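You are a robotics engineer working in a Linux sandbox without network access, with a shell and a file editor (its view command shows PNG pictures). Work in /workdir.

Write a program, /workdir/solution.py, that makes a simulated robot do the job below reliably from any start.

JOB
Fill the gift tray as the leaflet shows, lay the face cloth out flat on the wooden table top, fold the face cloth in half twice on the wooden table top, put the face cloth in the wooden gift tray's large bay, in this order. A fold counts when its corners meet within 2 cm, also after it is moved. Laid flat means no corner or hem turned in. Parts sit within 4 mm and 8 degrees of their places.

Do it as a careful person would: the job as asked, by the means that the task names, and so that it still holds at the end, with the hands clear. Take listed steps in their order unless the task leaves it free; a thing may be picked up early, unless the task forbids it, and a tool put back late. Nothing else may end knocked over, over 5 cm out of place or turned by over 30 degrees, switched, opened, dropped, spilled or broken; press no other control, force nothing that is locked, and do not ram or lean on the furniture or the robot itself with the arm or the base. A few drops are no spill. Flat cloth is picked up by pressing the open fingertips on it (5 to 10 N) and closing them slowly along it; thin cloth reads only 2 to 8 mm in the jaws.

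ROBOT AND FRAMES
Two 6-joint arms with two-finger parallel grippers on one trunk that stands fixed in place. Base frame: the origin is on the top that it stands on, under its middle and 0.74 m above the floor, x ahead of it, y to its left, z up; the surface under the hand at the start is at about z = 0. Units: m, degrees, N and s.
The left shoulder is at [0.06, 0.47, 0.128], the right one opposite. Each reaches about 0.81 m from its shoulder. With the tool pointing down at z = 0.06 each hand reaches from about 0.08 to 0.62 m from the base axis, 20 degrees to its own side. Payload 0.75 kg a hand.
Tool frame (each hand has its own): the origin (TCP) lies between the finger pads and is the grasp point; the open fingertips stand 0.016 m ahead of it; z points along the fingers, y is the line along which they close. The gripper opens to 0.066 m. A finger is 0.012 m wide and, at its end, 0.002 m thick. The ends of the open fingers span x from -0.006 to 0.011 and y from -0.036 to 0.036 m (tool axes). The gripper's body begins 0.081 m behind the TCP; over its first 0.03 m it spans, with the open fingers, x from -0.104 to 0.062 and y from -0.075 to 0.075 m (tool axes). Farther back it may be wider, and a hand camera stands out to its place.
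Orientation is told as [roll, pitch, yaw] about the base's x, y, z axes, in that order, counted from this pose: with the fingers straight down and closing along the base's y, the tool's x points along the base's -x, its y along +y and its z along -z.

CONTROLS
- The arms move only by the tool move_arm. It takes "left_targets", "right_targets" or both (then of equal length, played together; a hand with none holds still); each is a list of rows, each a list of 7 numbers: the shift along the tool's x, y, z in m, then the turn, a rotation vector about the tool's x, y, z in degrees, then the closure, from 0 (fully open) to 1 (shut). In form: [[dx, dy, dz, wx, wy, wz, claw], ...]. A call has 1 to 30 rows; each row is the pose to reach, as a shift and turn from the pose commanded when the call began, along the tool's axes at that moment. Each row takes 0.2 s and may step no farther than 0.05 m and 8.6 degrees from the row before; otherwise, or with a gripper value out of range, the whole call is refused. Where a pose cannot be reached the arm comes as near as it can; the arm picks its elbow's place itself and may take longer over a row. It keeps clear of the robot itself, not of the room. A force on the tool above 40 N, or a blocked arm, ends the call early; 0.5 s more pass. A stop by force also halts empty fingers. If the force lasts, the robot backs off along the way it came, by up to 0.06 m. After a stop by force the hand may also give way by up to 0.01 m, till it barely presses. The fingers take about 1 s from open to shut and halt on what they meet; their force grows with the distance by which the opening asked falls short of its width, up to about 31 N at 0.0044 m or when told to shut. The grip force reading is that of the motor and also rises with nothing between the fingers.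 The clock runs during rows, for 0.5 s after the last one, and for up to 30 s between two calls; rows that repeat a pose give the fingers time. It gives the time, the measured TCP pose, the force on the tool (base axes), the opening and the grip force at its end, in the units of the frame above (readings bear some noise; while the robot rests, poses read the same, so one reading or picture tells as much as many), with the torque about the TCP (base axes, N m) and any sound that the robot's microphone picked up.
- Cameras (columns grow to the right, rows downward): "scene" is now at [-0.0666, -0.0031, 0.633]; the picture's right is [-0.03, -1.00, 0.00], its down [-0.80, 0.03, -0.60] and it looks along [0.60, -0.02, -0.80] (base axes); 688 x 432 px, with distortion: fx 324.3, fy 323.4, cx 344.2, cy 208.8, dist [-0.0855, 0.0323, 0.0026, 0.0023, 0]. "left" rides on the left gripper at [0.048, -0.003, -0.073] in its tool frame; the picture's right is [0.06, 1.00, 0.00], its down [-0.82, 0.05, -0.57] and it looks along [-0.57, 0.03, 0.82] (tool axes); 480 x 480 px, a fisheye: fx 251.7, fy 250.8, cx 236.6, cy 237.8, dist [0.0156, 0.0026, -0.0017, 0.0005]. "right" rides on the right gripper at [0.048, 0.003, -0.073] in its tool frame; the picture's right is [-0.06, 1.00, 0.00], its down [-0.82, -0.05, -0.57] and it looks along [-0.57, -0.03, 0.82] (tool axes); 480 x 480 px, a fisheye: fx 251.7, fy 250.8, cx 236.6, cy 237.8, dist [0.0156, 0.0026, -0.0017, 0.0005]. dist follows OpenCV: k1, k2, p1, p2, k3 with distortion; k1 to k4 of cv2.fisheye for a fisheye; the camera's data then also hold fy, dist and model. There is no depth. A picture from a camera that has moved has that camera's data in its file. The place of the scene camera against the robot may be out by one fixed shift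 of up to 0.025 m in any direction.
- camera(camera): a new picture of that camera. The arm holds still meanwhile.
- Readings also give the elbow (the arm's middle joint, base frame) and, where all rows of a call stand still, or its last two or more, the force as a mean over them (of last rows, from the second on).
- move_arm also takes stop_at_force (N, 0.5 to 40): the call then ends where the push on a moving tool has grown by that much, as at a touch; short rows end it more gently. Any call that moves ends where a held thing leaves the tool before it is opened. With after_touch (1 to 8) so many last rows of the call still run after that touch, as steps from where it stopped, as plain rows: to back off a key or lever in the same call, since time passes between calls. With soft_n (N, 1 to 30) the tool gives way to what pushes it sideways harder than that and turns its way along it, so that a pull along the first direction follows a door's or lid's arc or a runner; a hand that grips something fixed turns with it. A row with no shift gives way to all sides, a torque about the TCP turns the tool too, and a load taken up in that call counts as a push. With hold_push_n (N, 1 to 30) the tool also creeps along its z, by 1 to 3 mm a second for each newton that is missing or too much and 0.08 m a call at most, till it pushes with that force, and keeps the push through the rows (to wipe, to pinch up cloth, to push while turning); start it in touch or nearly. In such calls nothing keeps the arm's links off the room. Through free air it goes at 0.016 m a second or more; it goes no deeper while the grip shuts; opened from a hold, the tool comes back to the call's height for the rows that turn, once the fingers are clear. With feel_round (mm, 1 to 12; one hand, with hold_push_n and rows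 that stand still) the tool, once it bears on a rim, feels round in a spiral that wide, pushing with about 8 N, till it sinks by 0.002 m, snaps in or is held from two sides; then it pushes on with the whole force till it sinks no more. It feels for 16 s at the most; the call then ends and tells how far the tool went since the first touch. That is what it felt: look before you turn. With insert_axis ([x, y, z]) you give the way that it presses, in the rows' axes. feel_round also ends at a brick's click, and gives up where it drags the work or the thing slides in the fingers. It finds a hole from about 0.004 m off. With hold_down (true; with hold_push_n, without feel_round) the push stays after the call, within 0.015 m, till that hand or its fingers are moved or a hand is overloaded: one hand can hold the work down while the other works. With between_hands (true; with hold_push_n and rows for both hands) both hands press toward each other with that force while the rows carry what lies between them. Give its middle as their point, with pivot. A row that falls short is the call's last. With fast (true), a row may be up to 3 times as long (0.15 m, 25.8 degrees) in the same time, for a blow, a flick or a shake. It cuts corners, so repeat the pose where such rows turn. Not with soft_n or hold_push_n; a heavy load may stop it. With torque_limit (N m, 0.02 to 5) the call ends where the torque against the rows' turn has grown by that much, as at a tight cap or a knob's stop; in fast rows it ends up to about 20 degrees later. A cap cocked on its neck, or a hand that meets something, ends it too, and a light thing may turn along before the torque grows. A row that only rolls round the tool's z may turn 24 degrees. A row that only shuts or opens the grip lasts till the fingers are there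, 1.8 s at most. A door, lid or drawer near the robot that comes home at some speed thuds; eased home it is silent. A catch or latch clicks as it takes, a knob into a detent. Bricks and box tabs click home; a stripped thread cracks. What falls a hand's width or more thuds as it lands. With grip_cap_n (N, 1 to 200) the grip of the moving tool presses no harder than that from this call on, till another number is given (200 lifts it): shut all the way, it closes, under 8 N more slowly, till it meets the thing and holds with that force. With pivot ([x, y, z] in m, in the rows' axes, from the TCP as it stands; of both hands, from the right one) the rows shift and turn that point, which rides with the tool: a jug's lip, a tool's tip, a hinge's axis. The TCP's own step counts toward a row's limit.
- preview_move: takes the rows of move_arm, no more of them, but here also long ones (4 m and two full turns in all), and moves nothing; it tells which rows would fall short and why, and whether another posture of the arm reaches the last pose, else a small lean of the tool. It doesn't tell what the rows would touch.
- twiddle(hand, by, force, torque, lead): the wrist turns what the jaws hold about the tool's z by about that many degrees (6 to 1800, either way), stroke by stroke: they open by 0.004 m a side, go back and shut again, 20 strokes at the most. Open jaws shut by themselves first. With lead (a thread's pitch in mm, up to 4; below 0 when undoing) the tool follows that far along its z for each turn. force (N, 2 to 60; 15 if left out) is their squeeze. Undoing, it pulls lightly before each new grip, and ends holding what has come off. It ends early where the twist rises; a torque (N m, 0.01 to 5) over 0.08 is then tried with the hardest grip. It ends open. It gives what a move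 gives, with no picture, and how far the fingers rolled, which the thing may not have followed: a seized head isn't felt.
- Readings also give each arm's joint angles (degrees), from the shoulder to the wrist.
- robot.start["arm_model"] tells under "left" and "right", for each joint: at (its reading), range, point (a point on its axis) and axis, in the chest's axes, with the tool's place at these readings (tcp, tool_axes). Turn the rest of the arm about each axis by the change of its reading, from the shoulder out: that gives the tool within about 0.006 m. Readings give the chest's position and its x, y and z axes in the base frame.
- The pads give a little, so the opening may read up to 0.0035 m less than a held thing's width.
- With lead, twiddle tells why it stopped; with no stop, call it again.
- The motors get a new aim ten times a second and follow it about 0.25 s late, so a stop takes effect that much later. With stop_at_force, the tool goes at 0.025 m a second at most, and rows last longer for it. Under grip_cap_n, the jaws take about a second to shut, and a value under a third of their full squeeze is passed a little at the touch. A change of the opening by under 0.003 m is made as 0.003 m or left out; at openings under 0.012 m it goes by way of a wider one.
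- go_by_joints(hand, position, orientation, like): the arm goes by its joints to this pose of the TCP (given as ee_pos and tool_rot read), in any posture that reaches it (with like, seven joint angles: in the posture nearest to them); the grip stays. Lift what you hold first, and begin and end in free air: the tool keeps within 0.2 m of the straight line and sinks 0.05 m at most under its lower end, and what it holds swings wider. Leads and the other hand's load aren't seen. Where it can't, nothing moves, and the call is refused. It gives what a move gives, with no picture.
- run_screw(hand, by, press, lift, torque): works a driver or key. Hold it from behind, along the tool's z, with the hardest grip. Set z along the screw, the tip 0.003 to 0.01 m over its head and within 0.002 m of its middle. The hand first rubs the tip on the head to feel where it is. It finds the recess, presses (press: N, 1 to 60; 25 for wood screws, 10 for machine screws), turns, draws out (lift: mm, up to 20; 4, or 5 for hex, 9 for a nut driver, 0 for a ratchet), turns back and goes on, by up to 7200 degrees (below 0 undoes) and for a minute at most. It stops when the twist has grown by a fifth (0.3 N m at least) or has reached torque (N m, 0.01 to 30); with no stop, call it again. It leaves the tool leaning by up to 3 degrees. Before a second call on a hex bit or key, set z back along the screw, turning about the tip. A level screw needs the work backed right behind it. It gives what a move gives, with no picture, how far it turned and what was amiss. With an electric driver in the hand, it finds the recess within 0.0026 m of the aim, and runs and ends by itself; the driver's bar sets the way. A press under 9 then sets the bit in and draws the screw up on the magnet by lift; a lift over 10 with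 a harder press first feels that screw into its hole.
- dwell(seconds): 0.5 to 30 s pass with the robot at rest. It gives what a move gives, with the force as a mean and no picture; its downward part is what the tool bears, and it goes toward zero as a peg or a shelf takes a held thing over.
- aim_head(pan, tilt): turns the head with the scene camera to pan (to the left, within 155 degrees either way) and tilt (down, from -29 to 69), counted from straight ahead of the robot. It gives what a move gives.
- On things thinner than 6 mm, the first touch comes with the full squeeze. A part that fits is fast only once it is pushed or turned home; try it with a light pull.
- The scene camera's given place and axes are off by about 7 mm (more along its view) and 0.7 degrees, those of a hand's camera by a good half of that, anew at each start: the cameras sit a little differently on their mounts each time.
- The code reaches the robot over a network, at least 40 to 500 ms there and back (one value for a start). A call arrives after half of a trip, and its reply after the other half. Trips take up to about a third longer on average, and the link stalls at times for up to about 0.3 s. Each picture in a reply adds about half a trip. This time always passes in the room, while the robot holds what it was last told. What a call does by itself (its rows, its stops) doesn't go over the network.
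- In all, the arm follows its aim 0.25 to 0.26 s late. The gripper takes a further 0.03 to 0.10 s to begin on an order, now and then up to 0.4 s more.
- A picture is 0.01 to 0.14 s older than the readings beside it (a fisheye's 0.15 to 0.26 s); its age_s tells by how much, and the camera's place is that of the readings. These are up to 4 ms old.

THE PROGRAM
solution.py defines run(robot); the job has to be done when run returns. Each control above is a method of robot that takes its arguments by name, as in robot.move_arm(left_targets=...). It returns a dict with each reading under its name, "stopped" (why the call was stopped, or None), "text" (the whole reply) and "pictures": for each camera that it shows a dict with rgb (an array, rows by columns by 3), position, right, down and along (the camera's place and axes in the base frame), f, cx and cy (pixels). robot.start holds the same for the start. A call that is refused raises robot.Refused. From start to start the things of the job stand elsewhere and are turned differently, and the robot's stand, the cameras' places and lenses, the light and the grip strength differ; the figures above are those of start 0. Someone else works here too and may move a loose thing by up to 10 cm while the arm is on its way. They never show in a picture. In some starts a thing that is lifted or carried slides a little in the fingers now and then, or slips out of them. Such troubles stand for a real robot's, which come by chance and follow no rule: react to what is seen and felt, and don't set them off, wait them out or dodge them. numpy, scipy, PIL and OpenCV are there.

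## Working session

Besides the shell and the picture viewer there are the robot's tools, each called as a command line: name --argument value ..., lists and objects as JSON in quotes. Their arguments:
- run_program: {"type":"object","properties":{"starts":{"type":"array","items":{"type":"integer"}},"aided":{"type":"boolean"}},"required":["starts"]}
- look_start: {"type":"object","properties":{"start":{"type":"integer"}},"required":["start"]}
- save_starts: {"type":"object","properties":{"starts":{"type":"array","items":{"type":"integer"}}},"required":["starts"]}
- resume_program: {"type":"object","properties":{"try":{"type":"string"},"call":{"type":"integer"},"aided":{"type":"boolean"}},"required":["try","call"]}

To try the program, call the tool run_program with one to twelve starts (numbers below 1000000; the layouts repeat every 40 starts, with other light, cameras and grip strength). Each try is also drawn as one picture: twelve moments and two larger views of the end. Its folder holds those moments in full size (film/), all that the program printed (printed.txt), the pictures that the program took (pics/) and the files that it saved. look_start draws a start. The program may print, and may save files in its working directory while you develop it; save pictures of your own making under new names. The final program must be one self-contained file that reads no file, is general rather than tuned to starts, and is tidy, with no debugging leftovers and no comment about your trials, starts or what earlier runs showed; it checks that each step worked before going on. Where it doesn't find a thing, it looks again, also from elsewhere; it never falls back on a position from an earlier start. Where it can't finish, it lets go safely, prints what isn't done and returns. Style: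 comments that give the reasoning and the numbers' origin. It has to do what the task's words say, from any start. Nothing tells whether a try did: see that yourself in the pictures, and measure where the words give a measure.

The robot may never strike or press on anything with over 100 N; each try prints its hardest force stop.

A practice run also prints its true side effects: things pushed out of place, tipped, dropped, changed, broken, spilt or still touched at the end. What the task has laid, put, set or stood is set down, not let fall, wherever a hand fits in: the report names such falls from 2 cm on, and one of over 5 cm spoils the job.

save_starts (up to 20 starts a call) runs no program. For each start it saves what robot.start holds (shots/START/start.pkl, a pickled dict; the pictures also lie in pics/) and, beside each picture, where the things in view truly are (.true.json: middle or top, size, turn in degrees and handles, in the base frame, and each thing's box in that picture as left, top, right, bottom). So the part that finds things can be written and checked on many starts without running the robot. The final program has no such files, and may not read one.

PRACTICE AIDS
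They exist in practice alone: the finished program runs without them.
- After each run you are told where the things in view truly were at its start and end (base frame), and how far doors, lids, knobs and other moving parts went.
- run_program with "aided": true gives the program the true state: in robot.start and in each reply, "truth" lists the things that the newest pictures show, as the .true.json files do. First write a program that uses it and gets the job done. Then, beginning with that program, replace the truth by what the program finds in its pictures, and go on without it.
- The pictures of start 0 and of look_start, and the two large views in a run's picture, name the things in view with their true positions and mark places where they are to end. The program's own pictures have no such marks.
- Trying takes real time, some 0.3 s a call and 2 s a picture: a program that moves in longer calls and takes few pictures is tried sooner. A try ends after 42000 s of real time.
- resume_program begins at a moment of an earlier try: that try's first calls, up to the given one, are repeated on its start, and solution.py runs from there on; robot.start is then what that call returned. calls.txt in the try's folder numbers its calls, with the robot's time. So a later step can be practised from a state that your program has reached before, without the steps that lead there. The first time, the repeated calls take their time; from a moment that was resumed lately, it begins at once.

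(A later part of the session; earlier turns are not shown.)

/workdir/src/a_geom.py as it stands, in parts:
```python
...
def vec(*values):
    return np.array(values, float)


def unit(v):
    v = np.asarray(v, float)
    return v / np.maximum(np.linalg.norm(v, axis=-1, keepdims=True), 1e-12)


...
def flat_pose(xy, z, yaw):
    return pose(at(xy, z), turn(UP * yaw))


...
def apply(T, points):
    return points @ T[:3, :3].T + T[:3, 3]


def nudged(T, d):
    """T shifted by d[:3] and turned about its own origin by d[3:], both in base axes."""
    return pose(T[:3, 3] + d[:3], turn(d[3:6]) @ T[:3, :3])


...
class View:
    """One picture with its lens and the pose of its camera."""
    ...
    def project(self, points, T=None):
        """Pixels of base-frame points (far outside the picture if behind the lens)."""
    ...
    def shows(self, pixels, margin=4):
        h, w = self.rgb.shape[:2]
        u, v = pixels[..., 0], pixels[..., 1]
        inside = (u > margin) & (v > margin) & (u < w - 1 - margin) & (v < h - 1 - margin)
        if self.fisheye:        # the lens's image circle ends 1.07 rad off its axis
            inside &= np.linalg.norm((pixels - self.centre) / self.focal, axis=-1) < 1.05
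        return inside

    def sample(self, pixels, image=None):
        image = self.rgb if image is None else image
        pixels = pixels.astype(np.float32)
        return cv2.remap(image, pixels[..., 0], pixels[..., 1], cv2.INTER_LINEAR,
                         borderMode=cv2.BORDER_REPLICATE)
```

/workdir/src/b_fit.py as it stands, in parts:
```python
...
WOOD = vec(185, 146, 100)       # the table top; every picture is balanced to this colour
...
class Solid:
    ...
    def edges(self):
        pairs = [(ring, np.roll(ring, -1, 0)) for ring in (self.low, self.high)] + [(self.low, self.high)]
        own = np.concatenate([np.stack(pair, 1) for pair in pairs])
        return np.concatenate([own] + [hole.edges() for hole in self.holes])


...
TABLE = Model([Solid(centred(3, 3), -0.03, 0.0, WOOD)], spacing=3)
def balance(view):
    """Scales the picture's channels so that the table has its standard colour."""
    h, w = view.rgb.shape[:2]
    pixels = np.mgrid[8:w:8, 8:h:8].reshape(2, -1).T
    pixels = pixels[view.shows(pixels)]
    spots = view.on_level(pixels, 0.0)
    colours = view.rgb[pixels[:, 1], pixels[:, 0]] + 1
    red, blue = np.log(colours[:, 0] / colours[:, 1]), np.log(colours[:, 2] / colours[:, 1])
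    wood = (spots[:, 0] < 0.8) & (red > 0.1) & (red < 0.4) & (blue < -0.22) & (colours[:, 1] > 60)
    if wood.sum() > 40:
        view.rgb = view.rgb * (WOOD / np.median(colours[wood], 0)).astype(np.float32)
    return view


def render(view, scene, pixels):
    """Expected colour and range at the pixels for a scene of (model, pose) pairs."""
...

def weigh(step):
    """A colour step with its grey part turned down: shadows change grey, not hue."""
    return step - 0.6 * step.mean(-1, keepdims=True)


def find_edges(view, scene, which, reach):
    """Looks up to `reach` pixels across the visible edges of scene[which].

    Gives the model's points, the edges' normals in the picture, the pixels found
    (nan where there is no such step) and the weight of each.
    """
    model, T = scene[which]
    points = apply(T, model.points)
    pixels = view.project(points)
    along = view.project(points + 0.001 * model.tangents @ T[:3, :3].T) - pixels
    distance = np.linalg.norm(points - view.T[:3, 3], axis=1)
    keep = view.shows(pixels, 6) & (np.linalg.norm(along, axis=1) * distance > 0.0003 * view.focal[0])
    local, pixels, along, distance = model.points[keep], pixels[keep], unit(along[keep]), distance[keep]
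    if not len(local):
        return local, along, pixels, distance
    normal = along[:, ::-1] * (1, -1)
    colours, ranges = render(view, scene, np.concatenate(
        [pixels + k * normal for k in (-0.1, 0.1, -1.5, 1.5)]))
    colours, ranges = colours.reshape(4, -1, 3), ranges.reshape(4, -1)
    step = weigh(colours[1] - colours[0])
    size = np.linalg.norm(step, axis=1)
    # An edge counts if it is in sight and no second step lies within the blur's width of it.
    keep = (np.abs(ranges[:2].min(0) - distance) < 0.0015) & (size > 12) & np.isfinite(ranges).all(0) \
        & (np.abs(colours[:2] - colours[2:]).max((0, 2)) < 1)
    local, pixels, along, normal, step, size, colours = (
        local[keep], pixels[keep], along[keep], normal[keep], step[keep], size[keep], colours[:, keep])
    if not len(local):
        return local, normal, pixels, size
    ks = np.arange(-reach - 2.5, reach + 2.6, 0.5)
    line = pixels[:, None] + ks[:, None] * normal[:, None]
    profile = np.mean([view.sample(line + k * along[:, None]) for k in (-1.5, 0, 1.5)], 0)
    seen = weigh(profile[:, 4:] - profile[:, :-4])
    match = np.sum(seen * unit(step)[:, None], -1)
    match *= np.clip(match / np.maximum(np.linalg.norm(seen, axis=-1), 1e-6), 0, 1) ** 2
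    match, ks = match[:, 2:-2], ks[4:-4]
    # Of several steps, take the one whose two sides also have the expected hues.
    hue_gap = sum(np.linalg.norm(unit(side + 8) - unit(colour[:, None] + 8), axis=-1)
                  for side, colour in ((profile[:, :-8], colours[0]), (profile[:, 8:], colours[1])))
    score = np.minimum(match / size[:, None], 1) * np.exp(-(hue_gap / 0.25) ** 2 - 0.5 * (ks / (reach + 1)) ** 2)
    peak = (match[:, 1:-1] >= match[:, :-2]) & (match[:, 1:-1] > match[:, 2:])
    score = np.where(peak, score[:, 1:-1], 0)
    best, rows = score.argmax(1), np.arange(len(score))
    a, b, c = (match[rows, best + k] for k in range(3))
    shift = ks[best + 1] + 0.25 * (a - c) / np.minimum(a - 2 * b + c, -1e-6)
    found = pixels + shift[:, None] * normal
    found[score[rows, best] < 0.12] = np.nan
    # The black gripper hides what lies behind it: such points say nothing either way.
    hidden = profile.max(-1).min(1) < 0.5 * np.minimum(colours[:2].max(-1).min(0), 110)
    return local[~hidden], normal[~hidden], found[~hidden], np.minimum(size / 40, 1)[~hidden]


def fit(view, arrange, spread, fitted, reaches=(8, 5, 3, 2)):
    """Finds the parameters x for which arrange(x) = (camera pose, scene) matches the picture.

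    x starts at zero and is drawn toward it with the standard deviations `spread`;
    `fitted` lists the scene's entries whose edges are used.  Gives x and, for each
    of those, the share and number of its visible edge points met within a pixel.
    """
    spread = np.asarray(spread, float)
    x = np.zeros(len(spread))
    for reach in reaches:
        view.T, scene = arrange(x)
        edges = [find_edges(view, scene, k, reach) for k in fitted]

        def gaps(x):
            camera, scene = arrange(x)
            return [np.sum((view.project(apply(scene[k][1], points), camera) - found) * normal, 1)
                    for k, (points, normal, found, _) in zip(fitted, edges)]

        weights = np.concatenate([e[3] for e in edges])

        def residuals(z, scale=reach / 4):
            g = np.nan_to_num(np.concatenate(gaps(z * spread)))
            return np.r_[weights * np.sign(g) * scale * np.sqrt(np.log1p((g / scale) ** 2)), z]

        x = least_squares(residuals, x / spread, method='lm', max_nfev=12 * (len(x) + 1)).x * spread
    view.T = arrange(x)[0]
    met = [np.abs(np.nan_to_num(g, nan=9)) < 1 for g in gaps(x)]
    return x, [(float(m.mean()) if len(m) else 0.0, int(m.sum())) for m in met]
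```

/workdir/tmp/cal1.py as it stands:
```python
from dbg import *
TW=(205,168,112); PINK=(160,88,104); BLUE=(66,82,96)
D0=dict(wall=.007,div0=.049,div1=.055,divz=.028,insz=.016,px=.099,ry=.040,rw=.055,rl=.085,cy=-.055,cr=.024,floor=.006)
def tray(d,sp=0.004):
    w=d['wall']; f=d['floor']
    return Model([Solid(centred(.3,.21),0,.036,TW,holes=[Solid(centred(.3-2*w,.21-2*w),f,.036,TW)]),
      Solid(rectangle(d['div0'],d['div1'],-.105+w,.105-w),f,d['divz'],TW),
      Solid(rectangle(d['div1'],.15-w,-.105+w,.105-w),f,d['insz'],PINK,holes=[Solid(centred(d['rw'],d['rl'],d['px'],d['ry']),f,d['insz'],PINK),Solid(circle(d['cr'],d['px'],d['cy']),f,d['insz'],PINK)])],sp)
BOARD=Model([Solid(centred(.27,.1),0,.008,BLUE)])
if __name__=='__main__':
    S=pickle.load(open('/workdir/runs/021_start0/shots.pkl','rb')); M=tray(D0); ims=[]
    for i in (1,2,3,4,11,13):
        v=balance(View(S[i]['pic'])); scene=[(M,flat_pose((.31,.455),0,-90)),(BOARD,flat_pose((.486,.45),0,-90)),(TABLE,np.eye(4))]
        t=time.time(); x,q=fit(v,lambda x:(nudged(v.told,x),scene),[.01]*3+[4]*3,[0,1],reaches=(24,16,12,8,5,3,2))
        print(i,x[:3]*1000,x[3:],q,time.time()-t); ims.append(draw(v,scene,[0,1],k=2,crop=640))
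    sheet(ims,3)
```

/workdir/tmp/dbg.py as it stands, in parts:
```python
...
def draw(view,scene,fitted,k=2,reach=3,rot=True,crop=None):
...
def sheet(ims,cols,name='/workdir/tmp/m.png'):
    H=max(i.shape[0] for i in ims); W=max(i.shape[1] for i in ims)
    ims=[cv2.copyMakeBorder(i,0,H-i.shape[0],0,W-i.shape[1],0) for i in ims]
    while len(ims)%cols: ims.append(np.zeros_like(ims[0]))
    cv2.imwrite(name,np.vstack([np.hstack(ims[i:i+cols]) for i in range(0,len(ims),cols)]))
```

View /workdir/tmp/m.png

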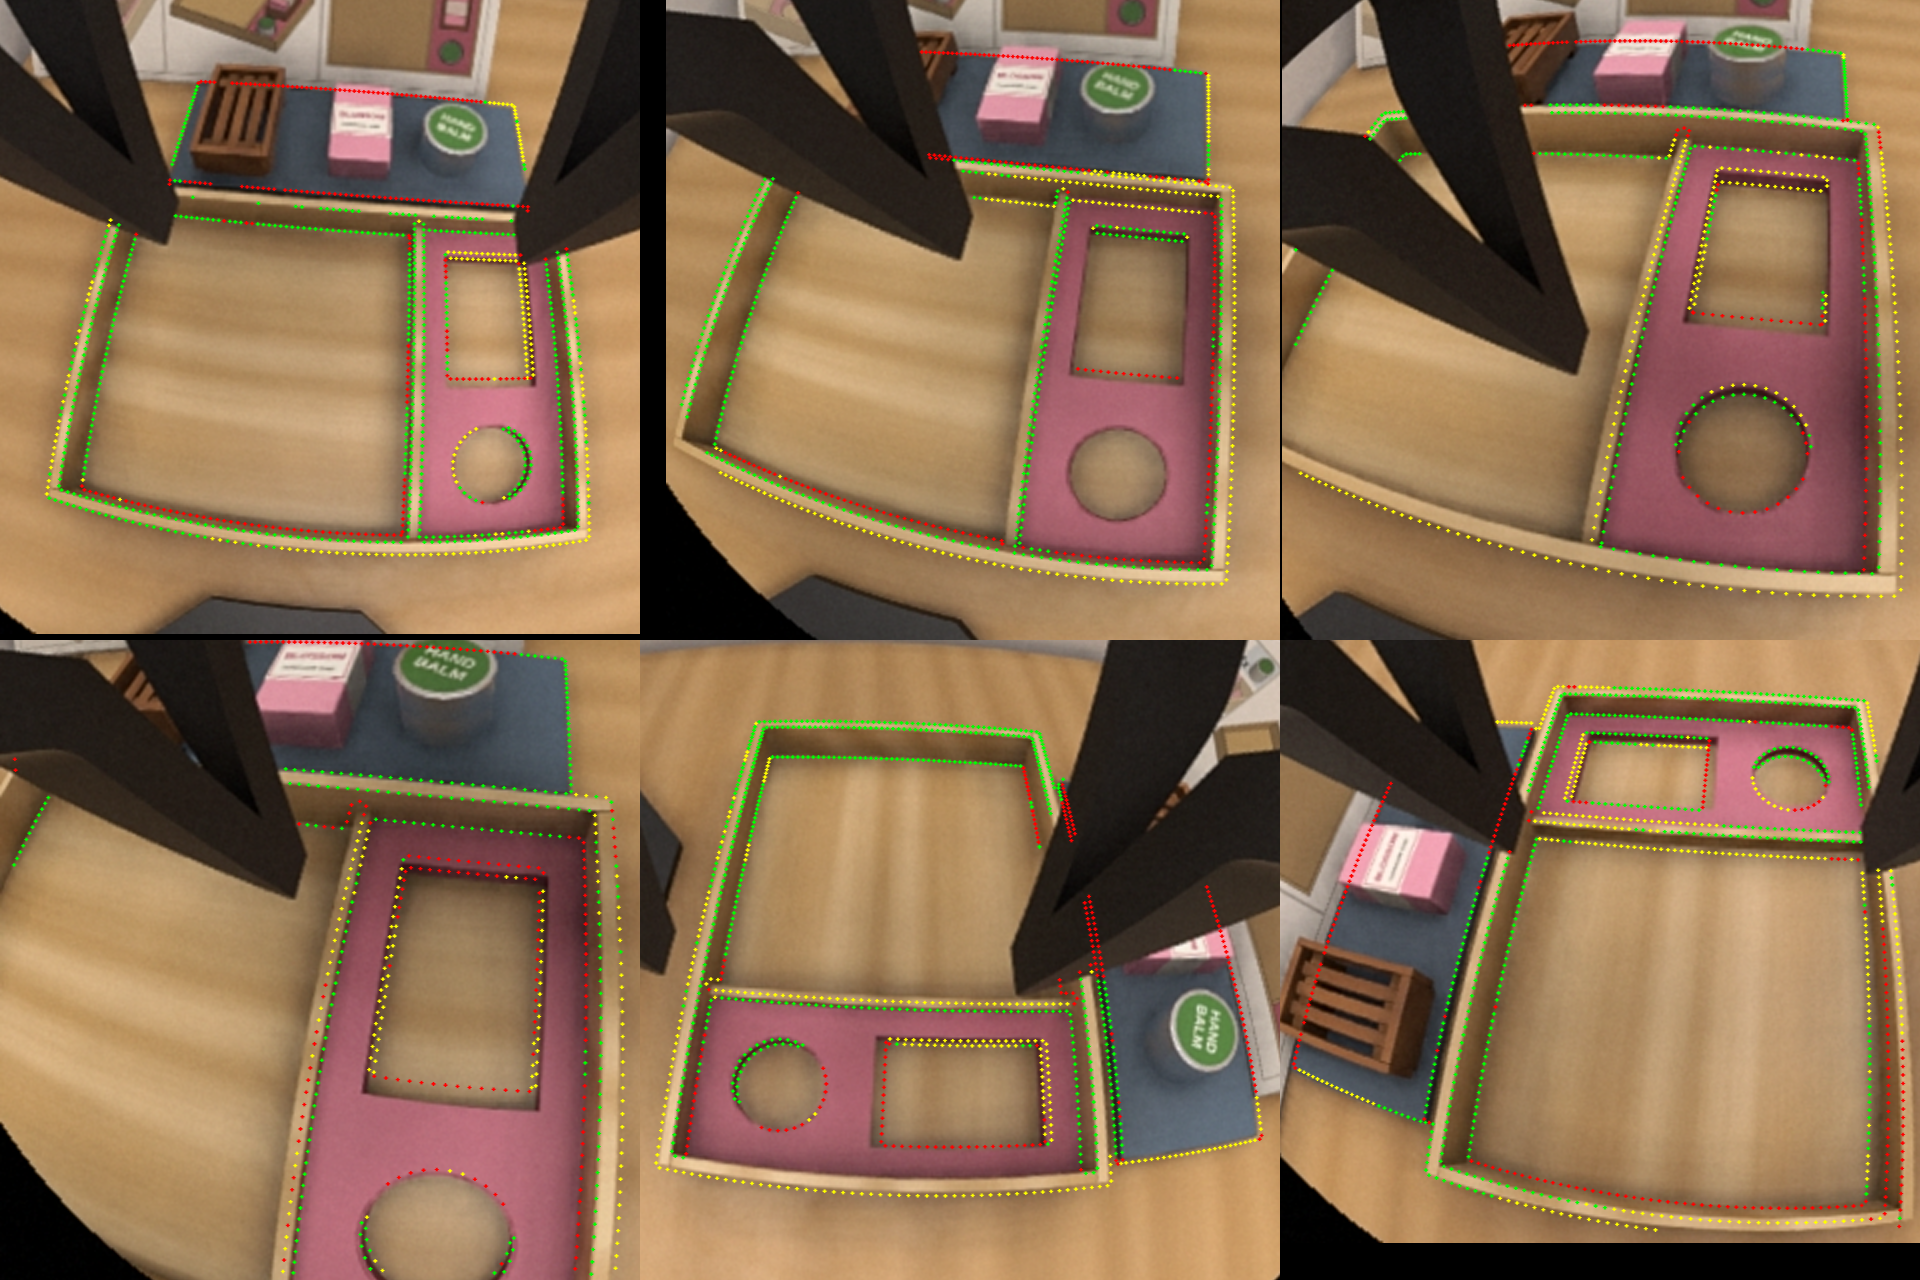

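```bash
cd /workdir && python3 - <<'EOF'
s=open('src/b_fit.py').read()
s=s.replace("""    keep = (np.abs(ranges[:2].min(0) - distance) < 0.0015) & (size > 12) & np.isfinite(ranges).all(0) \\
        & (np.abs(colours[:2] - colours[2:]).max((0, 2)) < 1)
""","""    # A mere change of shade beside a change of hue does little harm.
    hues = unit(colours + 1e-3)
    alone = np.where(np.abs(hues[0] - hues[1]).max(1) > 0.05, np.abs(hues[:2] - hues[2:]).max((0, 2)) < 0.01,
                     np.abs(colours[:2] - colours[2:]).max((0, 2)) < 1)
    keep = (np.abs(ranges[:2].min(0) - distance) < 0.0015) & (size > 12) & np.isfinite(ranges).all(0) & alone
""")
open('src/b_fit.py','w').write(s)
EOF
cat > tmp/cal2.py <<'EOF'
from cal1 import *
from scipy.spatial import cKDTree
import b_fit
def rebuild(fn,d,base):
    "points of fn(d) with the sampling of the base model"
    E0=np.concatenate([s.edges() for s in base.solids]); E=np.concatenate([s.edges() for s in fn(d,9).solids])
    n=np.maximum(1,np.round(np.linalg.norm(E0[:,1]-E0[:,0],axis=1)/base.sp)).astype(int)
    idx=np.repeat(np.arange(len(E)),n); t=np.concatenate([(np.arange(k)+.5)/k for k in n])[:,None]
    return E[idx,0]*(1-t)+E[idx,1]*t
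def bundle(fn,d,keys,views,scenes,which=0,free='cam',reaches=(6,4,3,2,2),sp=0.004,pr=(.02,5)):
    """views with .T; scenes(i,M)->scene ; free: cam or obj (pose list objs)"""
    for reach in reaches:
        M=fn(d,sp); M.sp=sp; tree=cKDTree(M.points)
        dP=[(rebuild(fn,{**d,k:d[k]+1e-4},M)-M.points)/1e-4 for k in keys]
        H=np.zeros((len(keys),)*2); g=np.zeros(len(keys)); per=[]; allr=[]
        for i,v in enumerate(views):
            sc=scenes(i,M); P,n,f,w=find_edges(v,sc,which,reach); ok=~np.isnan(f[:,0]); P,n,f,w=P[ok],n[ok],f[ok],w[ok]
            if len(P)<20: per.append(None); continue
            ix=tree.query(P)[1]; T=sc[which][1]
            r=lambda P,C,T:np.sum((v.project(apply(T,P),C)-f)*n,1)
            r0=r(P,v.T,T); w=w/np.sqrt(1+(r0/(reach/4))**2); allr.append(r0)
            Jd=np.array([(r(P+1e-5*dp[ix],v.T,T)-r0)/1e-5 for dp in dP]).T*w[:,None]
            e=np.diag([1e-5]*3+[1e-3]*3)
            Jc=np.array([((r(P,nudged(v.T,e[k]),T) if free=='cam' else r(P,v.T,nudged(T,e[k])))-r0)/e[k,k] for k in range(6)]).T*w[:,None]
            A=np.linalg.inv(Jc.T@Jc+np.diag([1/pr[0]**2]*3+[1/pr[1]**2]*3)); B=Jd.T@Jc; rw=r0*w
            H+=Jd.T@Jd-B@A@B.T; g+=Jd.T@rw-B@A@(Jc.T@rw); per.append((A,B,Jc.T@rw))
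        dd=-np.linalg.solve(H+np.eye(len(keys))/.004**2,g)
        d={**d,**{k:d[k]+x for k,x in zip(keys,dd)}}
        for v,p in zip(views,per):
            if p is None: continue
            dx=-p[0]@(p[2]+p[1].T@dd)
            if free=='cam': v.T=nudged(v.T,dx)
            else: v.obj=nudged(v.obj,dx)
        print(reach,'med',round(float(np.median(np.abs(np.concatenate(allr)))),3),{k:round(d[k]*1000,1) for k in keys})
    return d
if __name__=='__main__':
    d=dict(D0,rw=.058,rl=.089,ry=.038,cr=.025,cy=-.056); M=tray(d); views=[]; TT=[]
    for run,tp in (('021_start0',((.31,.455),0,-90)),('021_start3',((.316,.44),0,-90))):
        S=pickle.load(open(f'/workdir/runs/{run}/shots.pkl','rb'))
        for i in (1,2,3,4,5,10,11,12,13,14,15,17,18):
            v=balance(View(S[i]['pic'])); T=flat_pose(*tp); scene=[(M,T),(BOARD,flat_pose((.486,.45),0,-90)),(TABLE,np.eye(4))]
            x,q=fit(v,lambda x:(nudged(v.told,x),scene),[.01]*3+[4]*3,[0],reaches=(24,16,12,8,5,3))
            if q[0][0]>.35: views.append(v); TT.append(scene[1:]); v.tr=T
    print(len(views))
    sc=lambda i,M:[(M,views[i].tr)]+TT[i]
    d=bundle(tray,d,list(d),views,sc,reaches=(6,5,4,3,3,2,2,2))
    M=tray(d); sheet([draw(views[i],sc(i,M),[0],k=2,crop=640) for i in (0,1,2,3,6,8)],3)
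EOF
cd tmp && python3 cal2.py
```

```text
26
6 med 0.487 {'wall': np.float64(6.1), 'div0': np.float64(49.8), 'div1': np.float64(55.8), 'divz': np.float64(22.4), 'insz': np.float64(16.1), 'px': np.float64(99.9), 'ry': np.float64(36.5), 'rw': np.float64(58.0), 'rl': np.float64(86.8), 'cy': np.float64(-56.0), 'cr': np.float64(23.7), 'floor': np.float64(6.0)}
5 med 0.241 {'wall': np.float64(6.0), 'div0': np.float64(50.0), 'div1': np.float64(55.9), 'divz': np.float64(21.1), 'insz': np.float64(16.1), 'px': np.float64(100.0), 'ry': np.float64(36.6), 'rw': np.float64(57.9), 'rl': np.float64(86.7), 'cy': np.float64(-56.0), 'cr': np.float64(23.5), 'floor': np.float64(6.2)}
4 med 0.194 {'wall': np.float64(6.0), 'div0': np.float64(50.1), 'div1': np.float64(56.0), 'divz': np.float64(20.8), 'insz': np.float64(16.1), 'px': np.float64(100.0), 'ry': np.float64(36.6), 'rw': np.float64(57.9), 'rl': np.float64(86.7), 'cy': np.float64(-55.9), 'cr': np.float64(23.5), 'floor': np.float64(6.4)}
3 med 0.173 {'wall': np.float64(6.0), 'div0': np.float64(50.1), 'div1': np.float64(56.0), 'divz': np.float64(20.7), 'insz': np.float64(16.2), 'px': np.float64(100.0), 'ry': np.float64(36.6), 'rw': np.float64(57.9), 'rl': np.float64(86.6), 'cy': np.float64(-55.9), 'cr': np.float64(23.5), 'floor': np.float64(6.5)}
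3 med 0.161 {'wall': np.float64(6.0), 'div0': np.float64(50.1), 'div1': np.float64(55.9), 'divz': np.float64(20.5), 'insz': np.float64(16.2), 'px': np.float64(100.0), 'ry': np.float64(36.7), 'rw': np.float64(57.9), 'rl': np.float64(86.6), 'cy': np.float64(-55.9), 'cr': np.float64(23.5), 'floor': np.float64(6.5)}
2 med 0.157 {'wall': np.float64(6.0), 'div0': np.float64(50.1), 'div1': np.float64(55.9), 'divz': np.float64(20.3), 'insz': np.float64(16.2), 'px': np.float64(100.0), 'ry': np.float64(36.7), 'rw': np.float64(57.9), 'rl': np.float64(86.5), 'cy': np.float64(-55.8), 'cr': np.float64(23.5), 'floor': np.float64(6.6)}
2 med 0.15 {'wall': np.float64(6.0), 'div0': np.float64(50.1), 'div1': np.float64(55.9), 'divz': np.float64(20.1), 'insz': np.float64(16.2), 'px': np.float64(100.0), 'ry': np.float64(36.8), 'rw': np.float64(57.9), 'rl': np.float64(86.4), 'cy': np.float64(-55.9), 'cr': np.float64(23.5), 'floor': np.float64(6.6)}
2 med 0.149 {'wall': np.float64(6.0), 'div0': np.float64(50.1), 'div1': np.float64(56.0), 'divz': np.float64(20.0), 'insz': np.float64(16.2), 'px': np.float64(100.0), 'ry': np.float64(36.8), 'rw': np.float64(57.9), 'rl': np.float64(86.4), 'cy': np.float64(-55.9), 'cr': np.float64(23.5), 'floor': np.float64(6.6)}
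```

```bash
cd /workdir/tmp && cat > cal3.py <<'EOF'
from cal2 import *
d=dict(wall=.006,div0=.050,div1=.056,divz=.020,insz=.016,px=.100,ry=.0368,rw=.058,rl=.0865,cy=-.056,cr=.0235,floor=.006)
M=tray(d)
S=pickle.load(open('/workdir/runs/021_start0/shots.pkl','rb')); ims=[]
for i,c in ((5,(.3468,.355,.01)),(3,(.254,.355,.01)),(11,(.3468,.355,.01)),(17,(.254,.355,.01))):
    v=balance(View(S[i]['pic'])); scene=[(M,flat_pose((.31,.455),0,-90)),(TABLE,np.eye(4))]
    x,q=fit(v,lambda x:(nudged(v.told,x),scene),[.01]*3+[4]*3,[0],reaches=(24,16,12,8,5,3,2)); print(q)
    k=4; im=draw(v,scene,[0],k=k,rot=False); u=(v.project(vec(*c))*k).astype(int); im=cv2.copyMakeBorder(im,400,400,400,400,0)
    ims.append(cv2.rotate(im[u[1]+40:u[1]+760,u[0]+100:u[0]+700],cv2.ROTATE_180))
sheet(ims[:3],3)
EOF
python3 cal3.py
```

```text
[(0.7792207792207793, 300)]
[(0.8571428571428571, 546)]
[(0.8605898123324397, 642)]
[(0.812760055478502, 586)]
```

View /workdir/tmp/m.png

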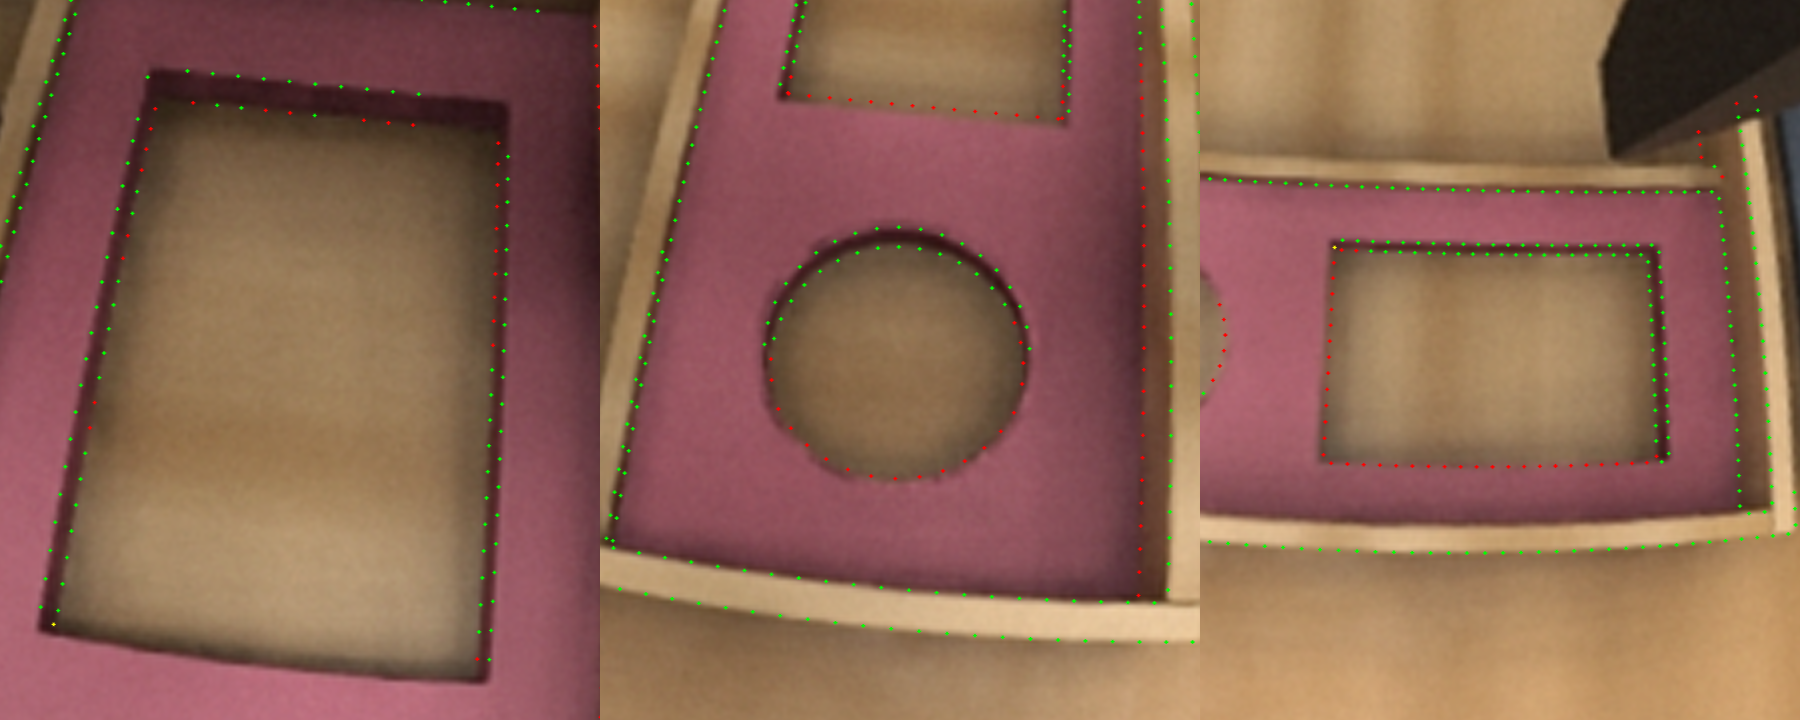

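```bash
cd /workdir && python3 - <<'EOF'
s=open('src/b_fit.py').read()
a=s.index('def weigh(step)'); b=s.index('def fit(view')
s=s[:a]+'''def find_edges(view, scene, which, reach):
    """Looks up to `reach` pixels across the visible edges of scene[which].

    Gives the model's points, the edges' normals in the picture, the pixels found
    (nan where there is no such step) and the weight of each.
    """
    model, T = scene[which]
    points = apply(T, model.points)
    pixels = view.project(points)
    along = view.project(points + 0.001 * model.tangents @ T[:3, :3].T) - pixels
    distance = np.linalg.norm(points - view.T[:3, 3], axis=1)
    # Edges that point nearly at the camera have no clear direction in the picture.
    keep = view.shows(pixels, 6) & (np.linalg.norm(along, axis=1) * distance > 0.0003 * view.focal[0])
    local, pixels, along, distance = model.points[keep], pixels[keep], unit(along[keep]), distance[keep]
    normal = along[:, ::-1] * (1, -1)
    if not len(local):
        return local, normal, pixels, distance
    colours, ranges = render(view, scene, np.concatenate([pixels + k * normal for k in (-0.1, 0.1, -1.5, 1.5)]))
    colours, ranges = colours.reshape(4, -1, 3), ranges.reshape(4, -1)
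    hues, light = unit(colours + 1), np.log(colours.sum(-1, keepdims=True) + 1)
    # Shadows change brightness and not hue, so a step is sought mainly in hue where it has one.
    probe = unit(hues[1] - hues[0] + 0.1 * (light[1] - light[0]) * unit(hues[0] + hues[1]))
    size = np.sum(probe * (colours[1] - colours[0]), 1)
    in_hue = np.linalg.norm(hues[1] - hues[0], axis=1) > 0.05
    # An edge counts if it is in sight and no like step lies within the blur's width of it.
    alone = np.where(in_hue, np.abs(hues[:2] - hues[2:]).max((0, 2)) < 0.01,
                     np.abs(colours[:2] - colours[2:]).max((0, 2)) < 1)
    keep = (np.abs(ranges[:2].min(0) - distance) < 0.0015) & (size > 15) & np.isfinite(ranges).all(0) & alone
    local, pixels, along, normal, probe, size = (a[keep] for a in (local, pixels, along, normal, probe, size))
    if not len(local):
        return local, normal, pixels, size
    ks = np.arange(-reach - 2.5, reach + 2.6, 0.5)
    line = pixels[:, None] + ks[:, None] * normal[:, None]
    profile = np.mean([view.sample(line + k * along[:, None]) for k in (-1.5, 0, 1.5)], 0)
    match = np.sum((profile[:, 6:-2] - profile[:, 2:-6]) * probe[:, None], -1)
    ks = ks[4:-4]
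    # Of several steps, take the one whose two sides also have the expected hues.
    hue_gap = (np.linalg.norm(unit(profile[:, :-8] + 1) - hues[0, keep, None], axis=-1)
               + np.linalg.norm(unit(profile[:, 8:] + 1) - hues[1, keep, None], axis=-1))
    score = np.minimum(match / size[:, None], 1) * np.exp(-(hue_gap / 0.25) ** 2 - 0.5 * (ks / (reach + 1)) ** 2)
    peak = (match[:, 1:-1] >= match[:, :-2]) & (match[:, 1:-1] > match[:, 2:])
    score = np.where(peak, score[:, 1:-1], 0)
    best, rows = score.argmax(1), np.arange(len(score))
    a, b, c = (match[rows, best + k] for k in range(3))
    found = pixels + (ks[best + 1] + 0.25 * (a - c) / np.minimum(a - 2 * b + c, -1e-6))[:, None] * normal
    found[score[rows, best] < 0.12] = np.nan
    # The black gripper hides what lies behind it: such points say nothing either way.
    seen = ~view.sample(line, view.gripper).any(1)
    return local[seen], normal[seen], found[seen], np.minimum(size / 40, 1)[seen]


'''+s[b:]
s=s.replace("""        view.rgb = view.rgb * (WOOD / np.median(colours[wood], 0)).astype(np.float32)
""","""        view.rgb = view.rgb * (WOOD / np.median(colours[wood], 0)).astype(np.float32)
    smooth = cv2.blur(view.rgb, (3, 3))
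    black = (smooth.max(-1) < 75) & (np.ptp(smooth, axis=-1) < 16)
    view.gripper = cv2.morphologyEx(black.astype(np.uint8), cv2.MORPH_OPEN, np.ones((7, 7), np.uint8))
""")
open('src/b_fit.py','w').write(s)
s=open('tmp/cal2.py').read()
s=s.replace("{k:round(d[k]*1000,1) for k in keys}","' '.join(f'{k}={d[k]*1000:.1f}' for k in keys)").replace("d=dict(D0,rw=.058,rl=.089,ry=.038,cr=.025,cy=-.056)","d=dict(wall=.006,div0=.050,div1=.056,divz=.020,insz=.016,px=.100,ry=.036,rw=.058,rl=.088,cy=-.056,cr=.0235,floor=.006)").replace("reaches=(6,5,4,3,3,2,2,2)","reaches=(4,3,2,2,2)")
open('tmp/cal2.py','w').write(s)
EOF
cd tmp && python3 cal2.py && python3 -c "
from dbg import *
S=pickle.load(open('/workdir/runs/021_start3/shots.pkl','rb')); S2=pickle.load(open('/workdir/runs/021_start17/shots.pkl','rb')); S0=pickle.load(open('/workdir/runs/021_start0/shots.pkl','rb'))
ims=[]
for s,i,c,r in ((S,7,(.485,.568,.024),70),(S,11,(.486,.445,.02),50),(S0,13,(.486,.535,.02),60),(S0,3,(.486,.41,.02),60),(S0,5,(.486,.41,.02),80),(S0,10,(.486,.535,.02),50)):
    v=balance(View(s[i]['pic'])); u=v.project(vec(*c)).astype(int)+200; im=cv2.copyMakeBorder(np.clip((v.rgb/255)**.7*255,0,255).astype(np.uint8)[:,:,::-1],200,200,200,200,0)
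    ims.append(cv2.resize(cv2.rotate(im[u[1]-r:u[1]+r,u[0]-r:u[0]+r],cv2.ROTATE_180),(560,560),interpolation=cv2.INTER_CUBIC))
sheet(ims,3)"
```

```text
26
4 med 0.186 wall=5.8 div0=50.0 div1=55.9 divz=20.1 insz=15.8 px=100.1 ry=36.4 rw=58.1 rl=87.5 cy=-56.0 cr=23.7 floor=6.4
3 med 0.143 wall=5.8 div0=50.0 div1=55.9 divz=20.2 insz=15.8 px=100.1 ry=36.5 rw=58.1 rl=87.4 cy=-56.0 cr=23.7 floor=6.6
2 med 0.138 wall=5.8 div0=50.1 div1=55.9 divz=20.2 insz=15.8 px=100.1 ry=36.5 rw=58.1 rl=87.4 cy=-56.0 cr=23.7 floor=6.6
2 med 0.134 wall=5.8 div0=50.1 div1=55.9 divz=20.2 insz=15.8 px=100.1 ry=36.5 rw=58.1 rl=87.4 cy=-56.0 cr=23.7 floor=6.6
2 med 0.133 wall=5.8 div0=50.1 div1=55.9 divz=20.2 insz=15.8 px=100.1 ry=36.5 rw=58.1 rl=87.4 cy=-56.0 cr=23.7 floor=6.6
```

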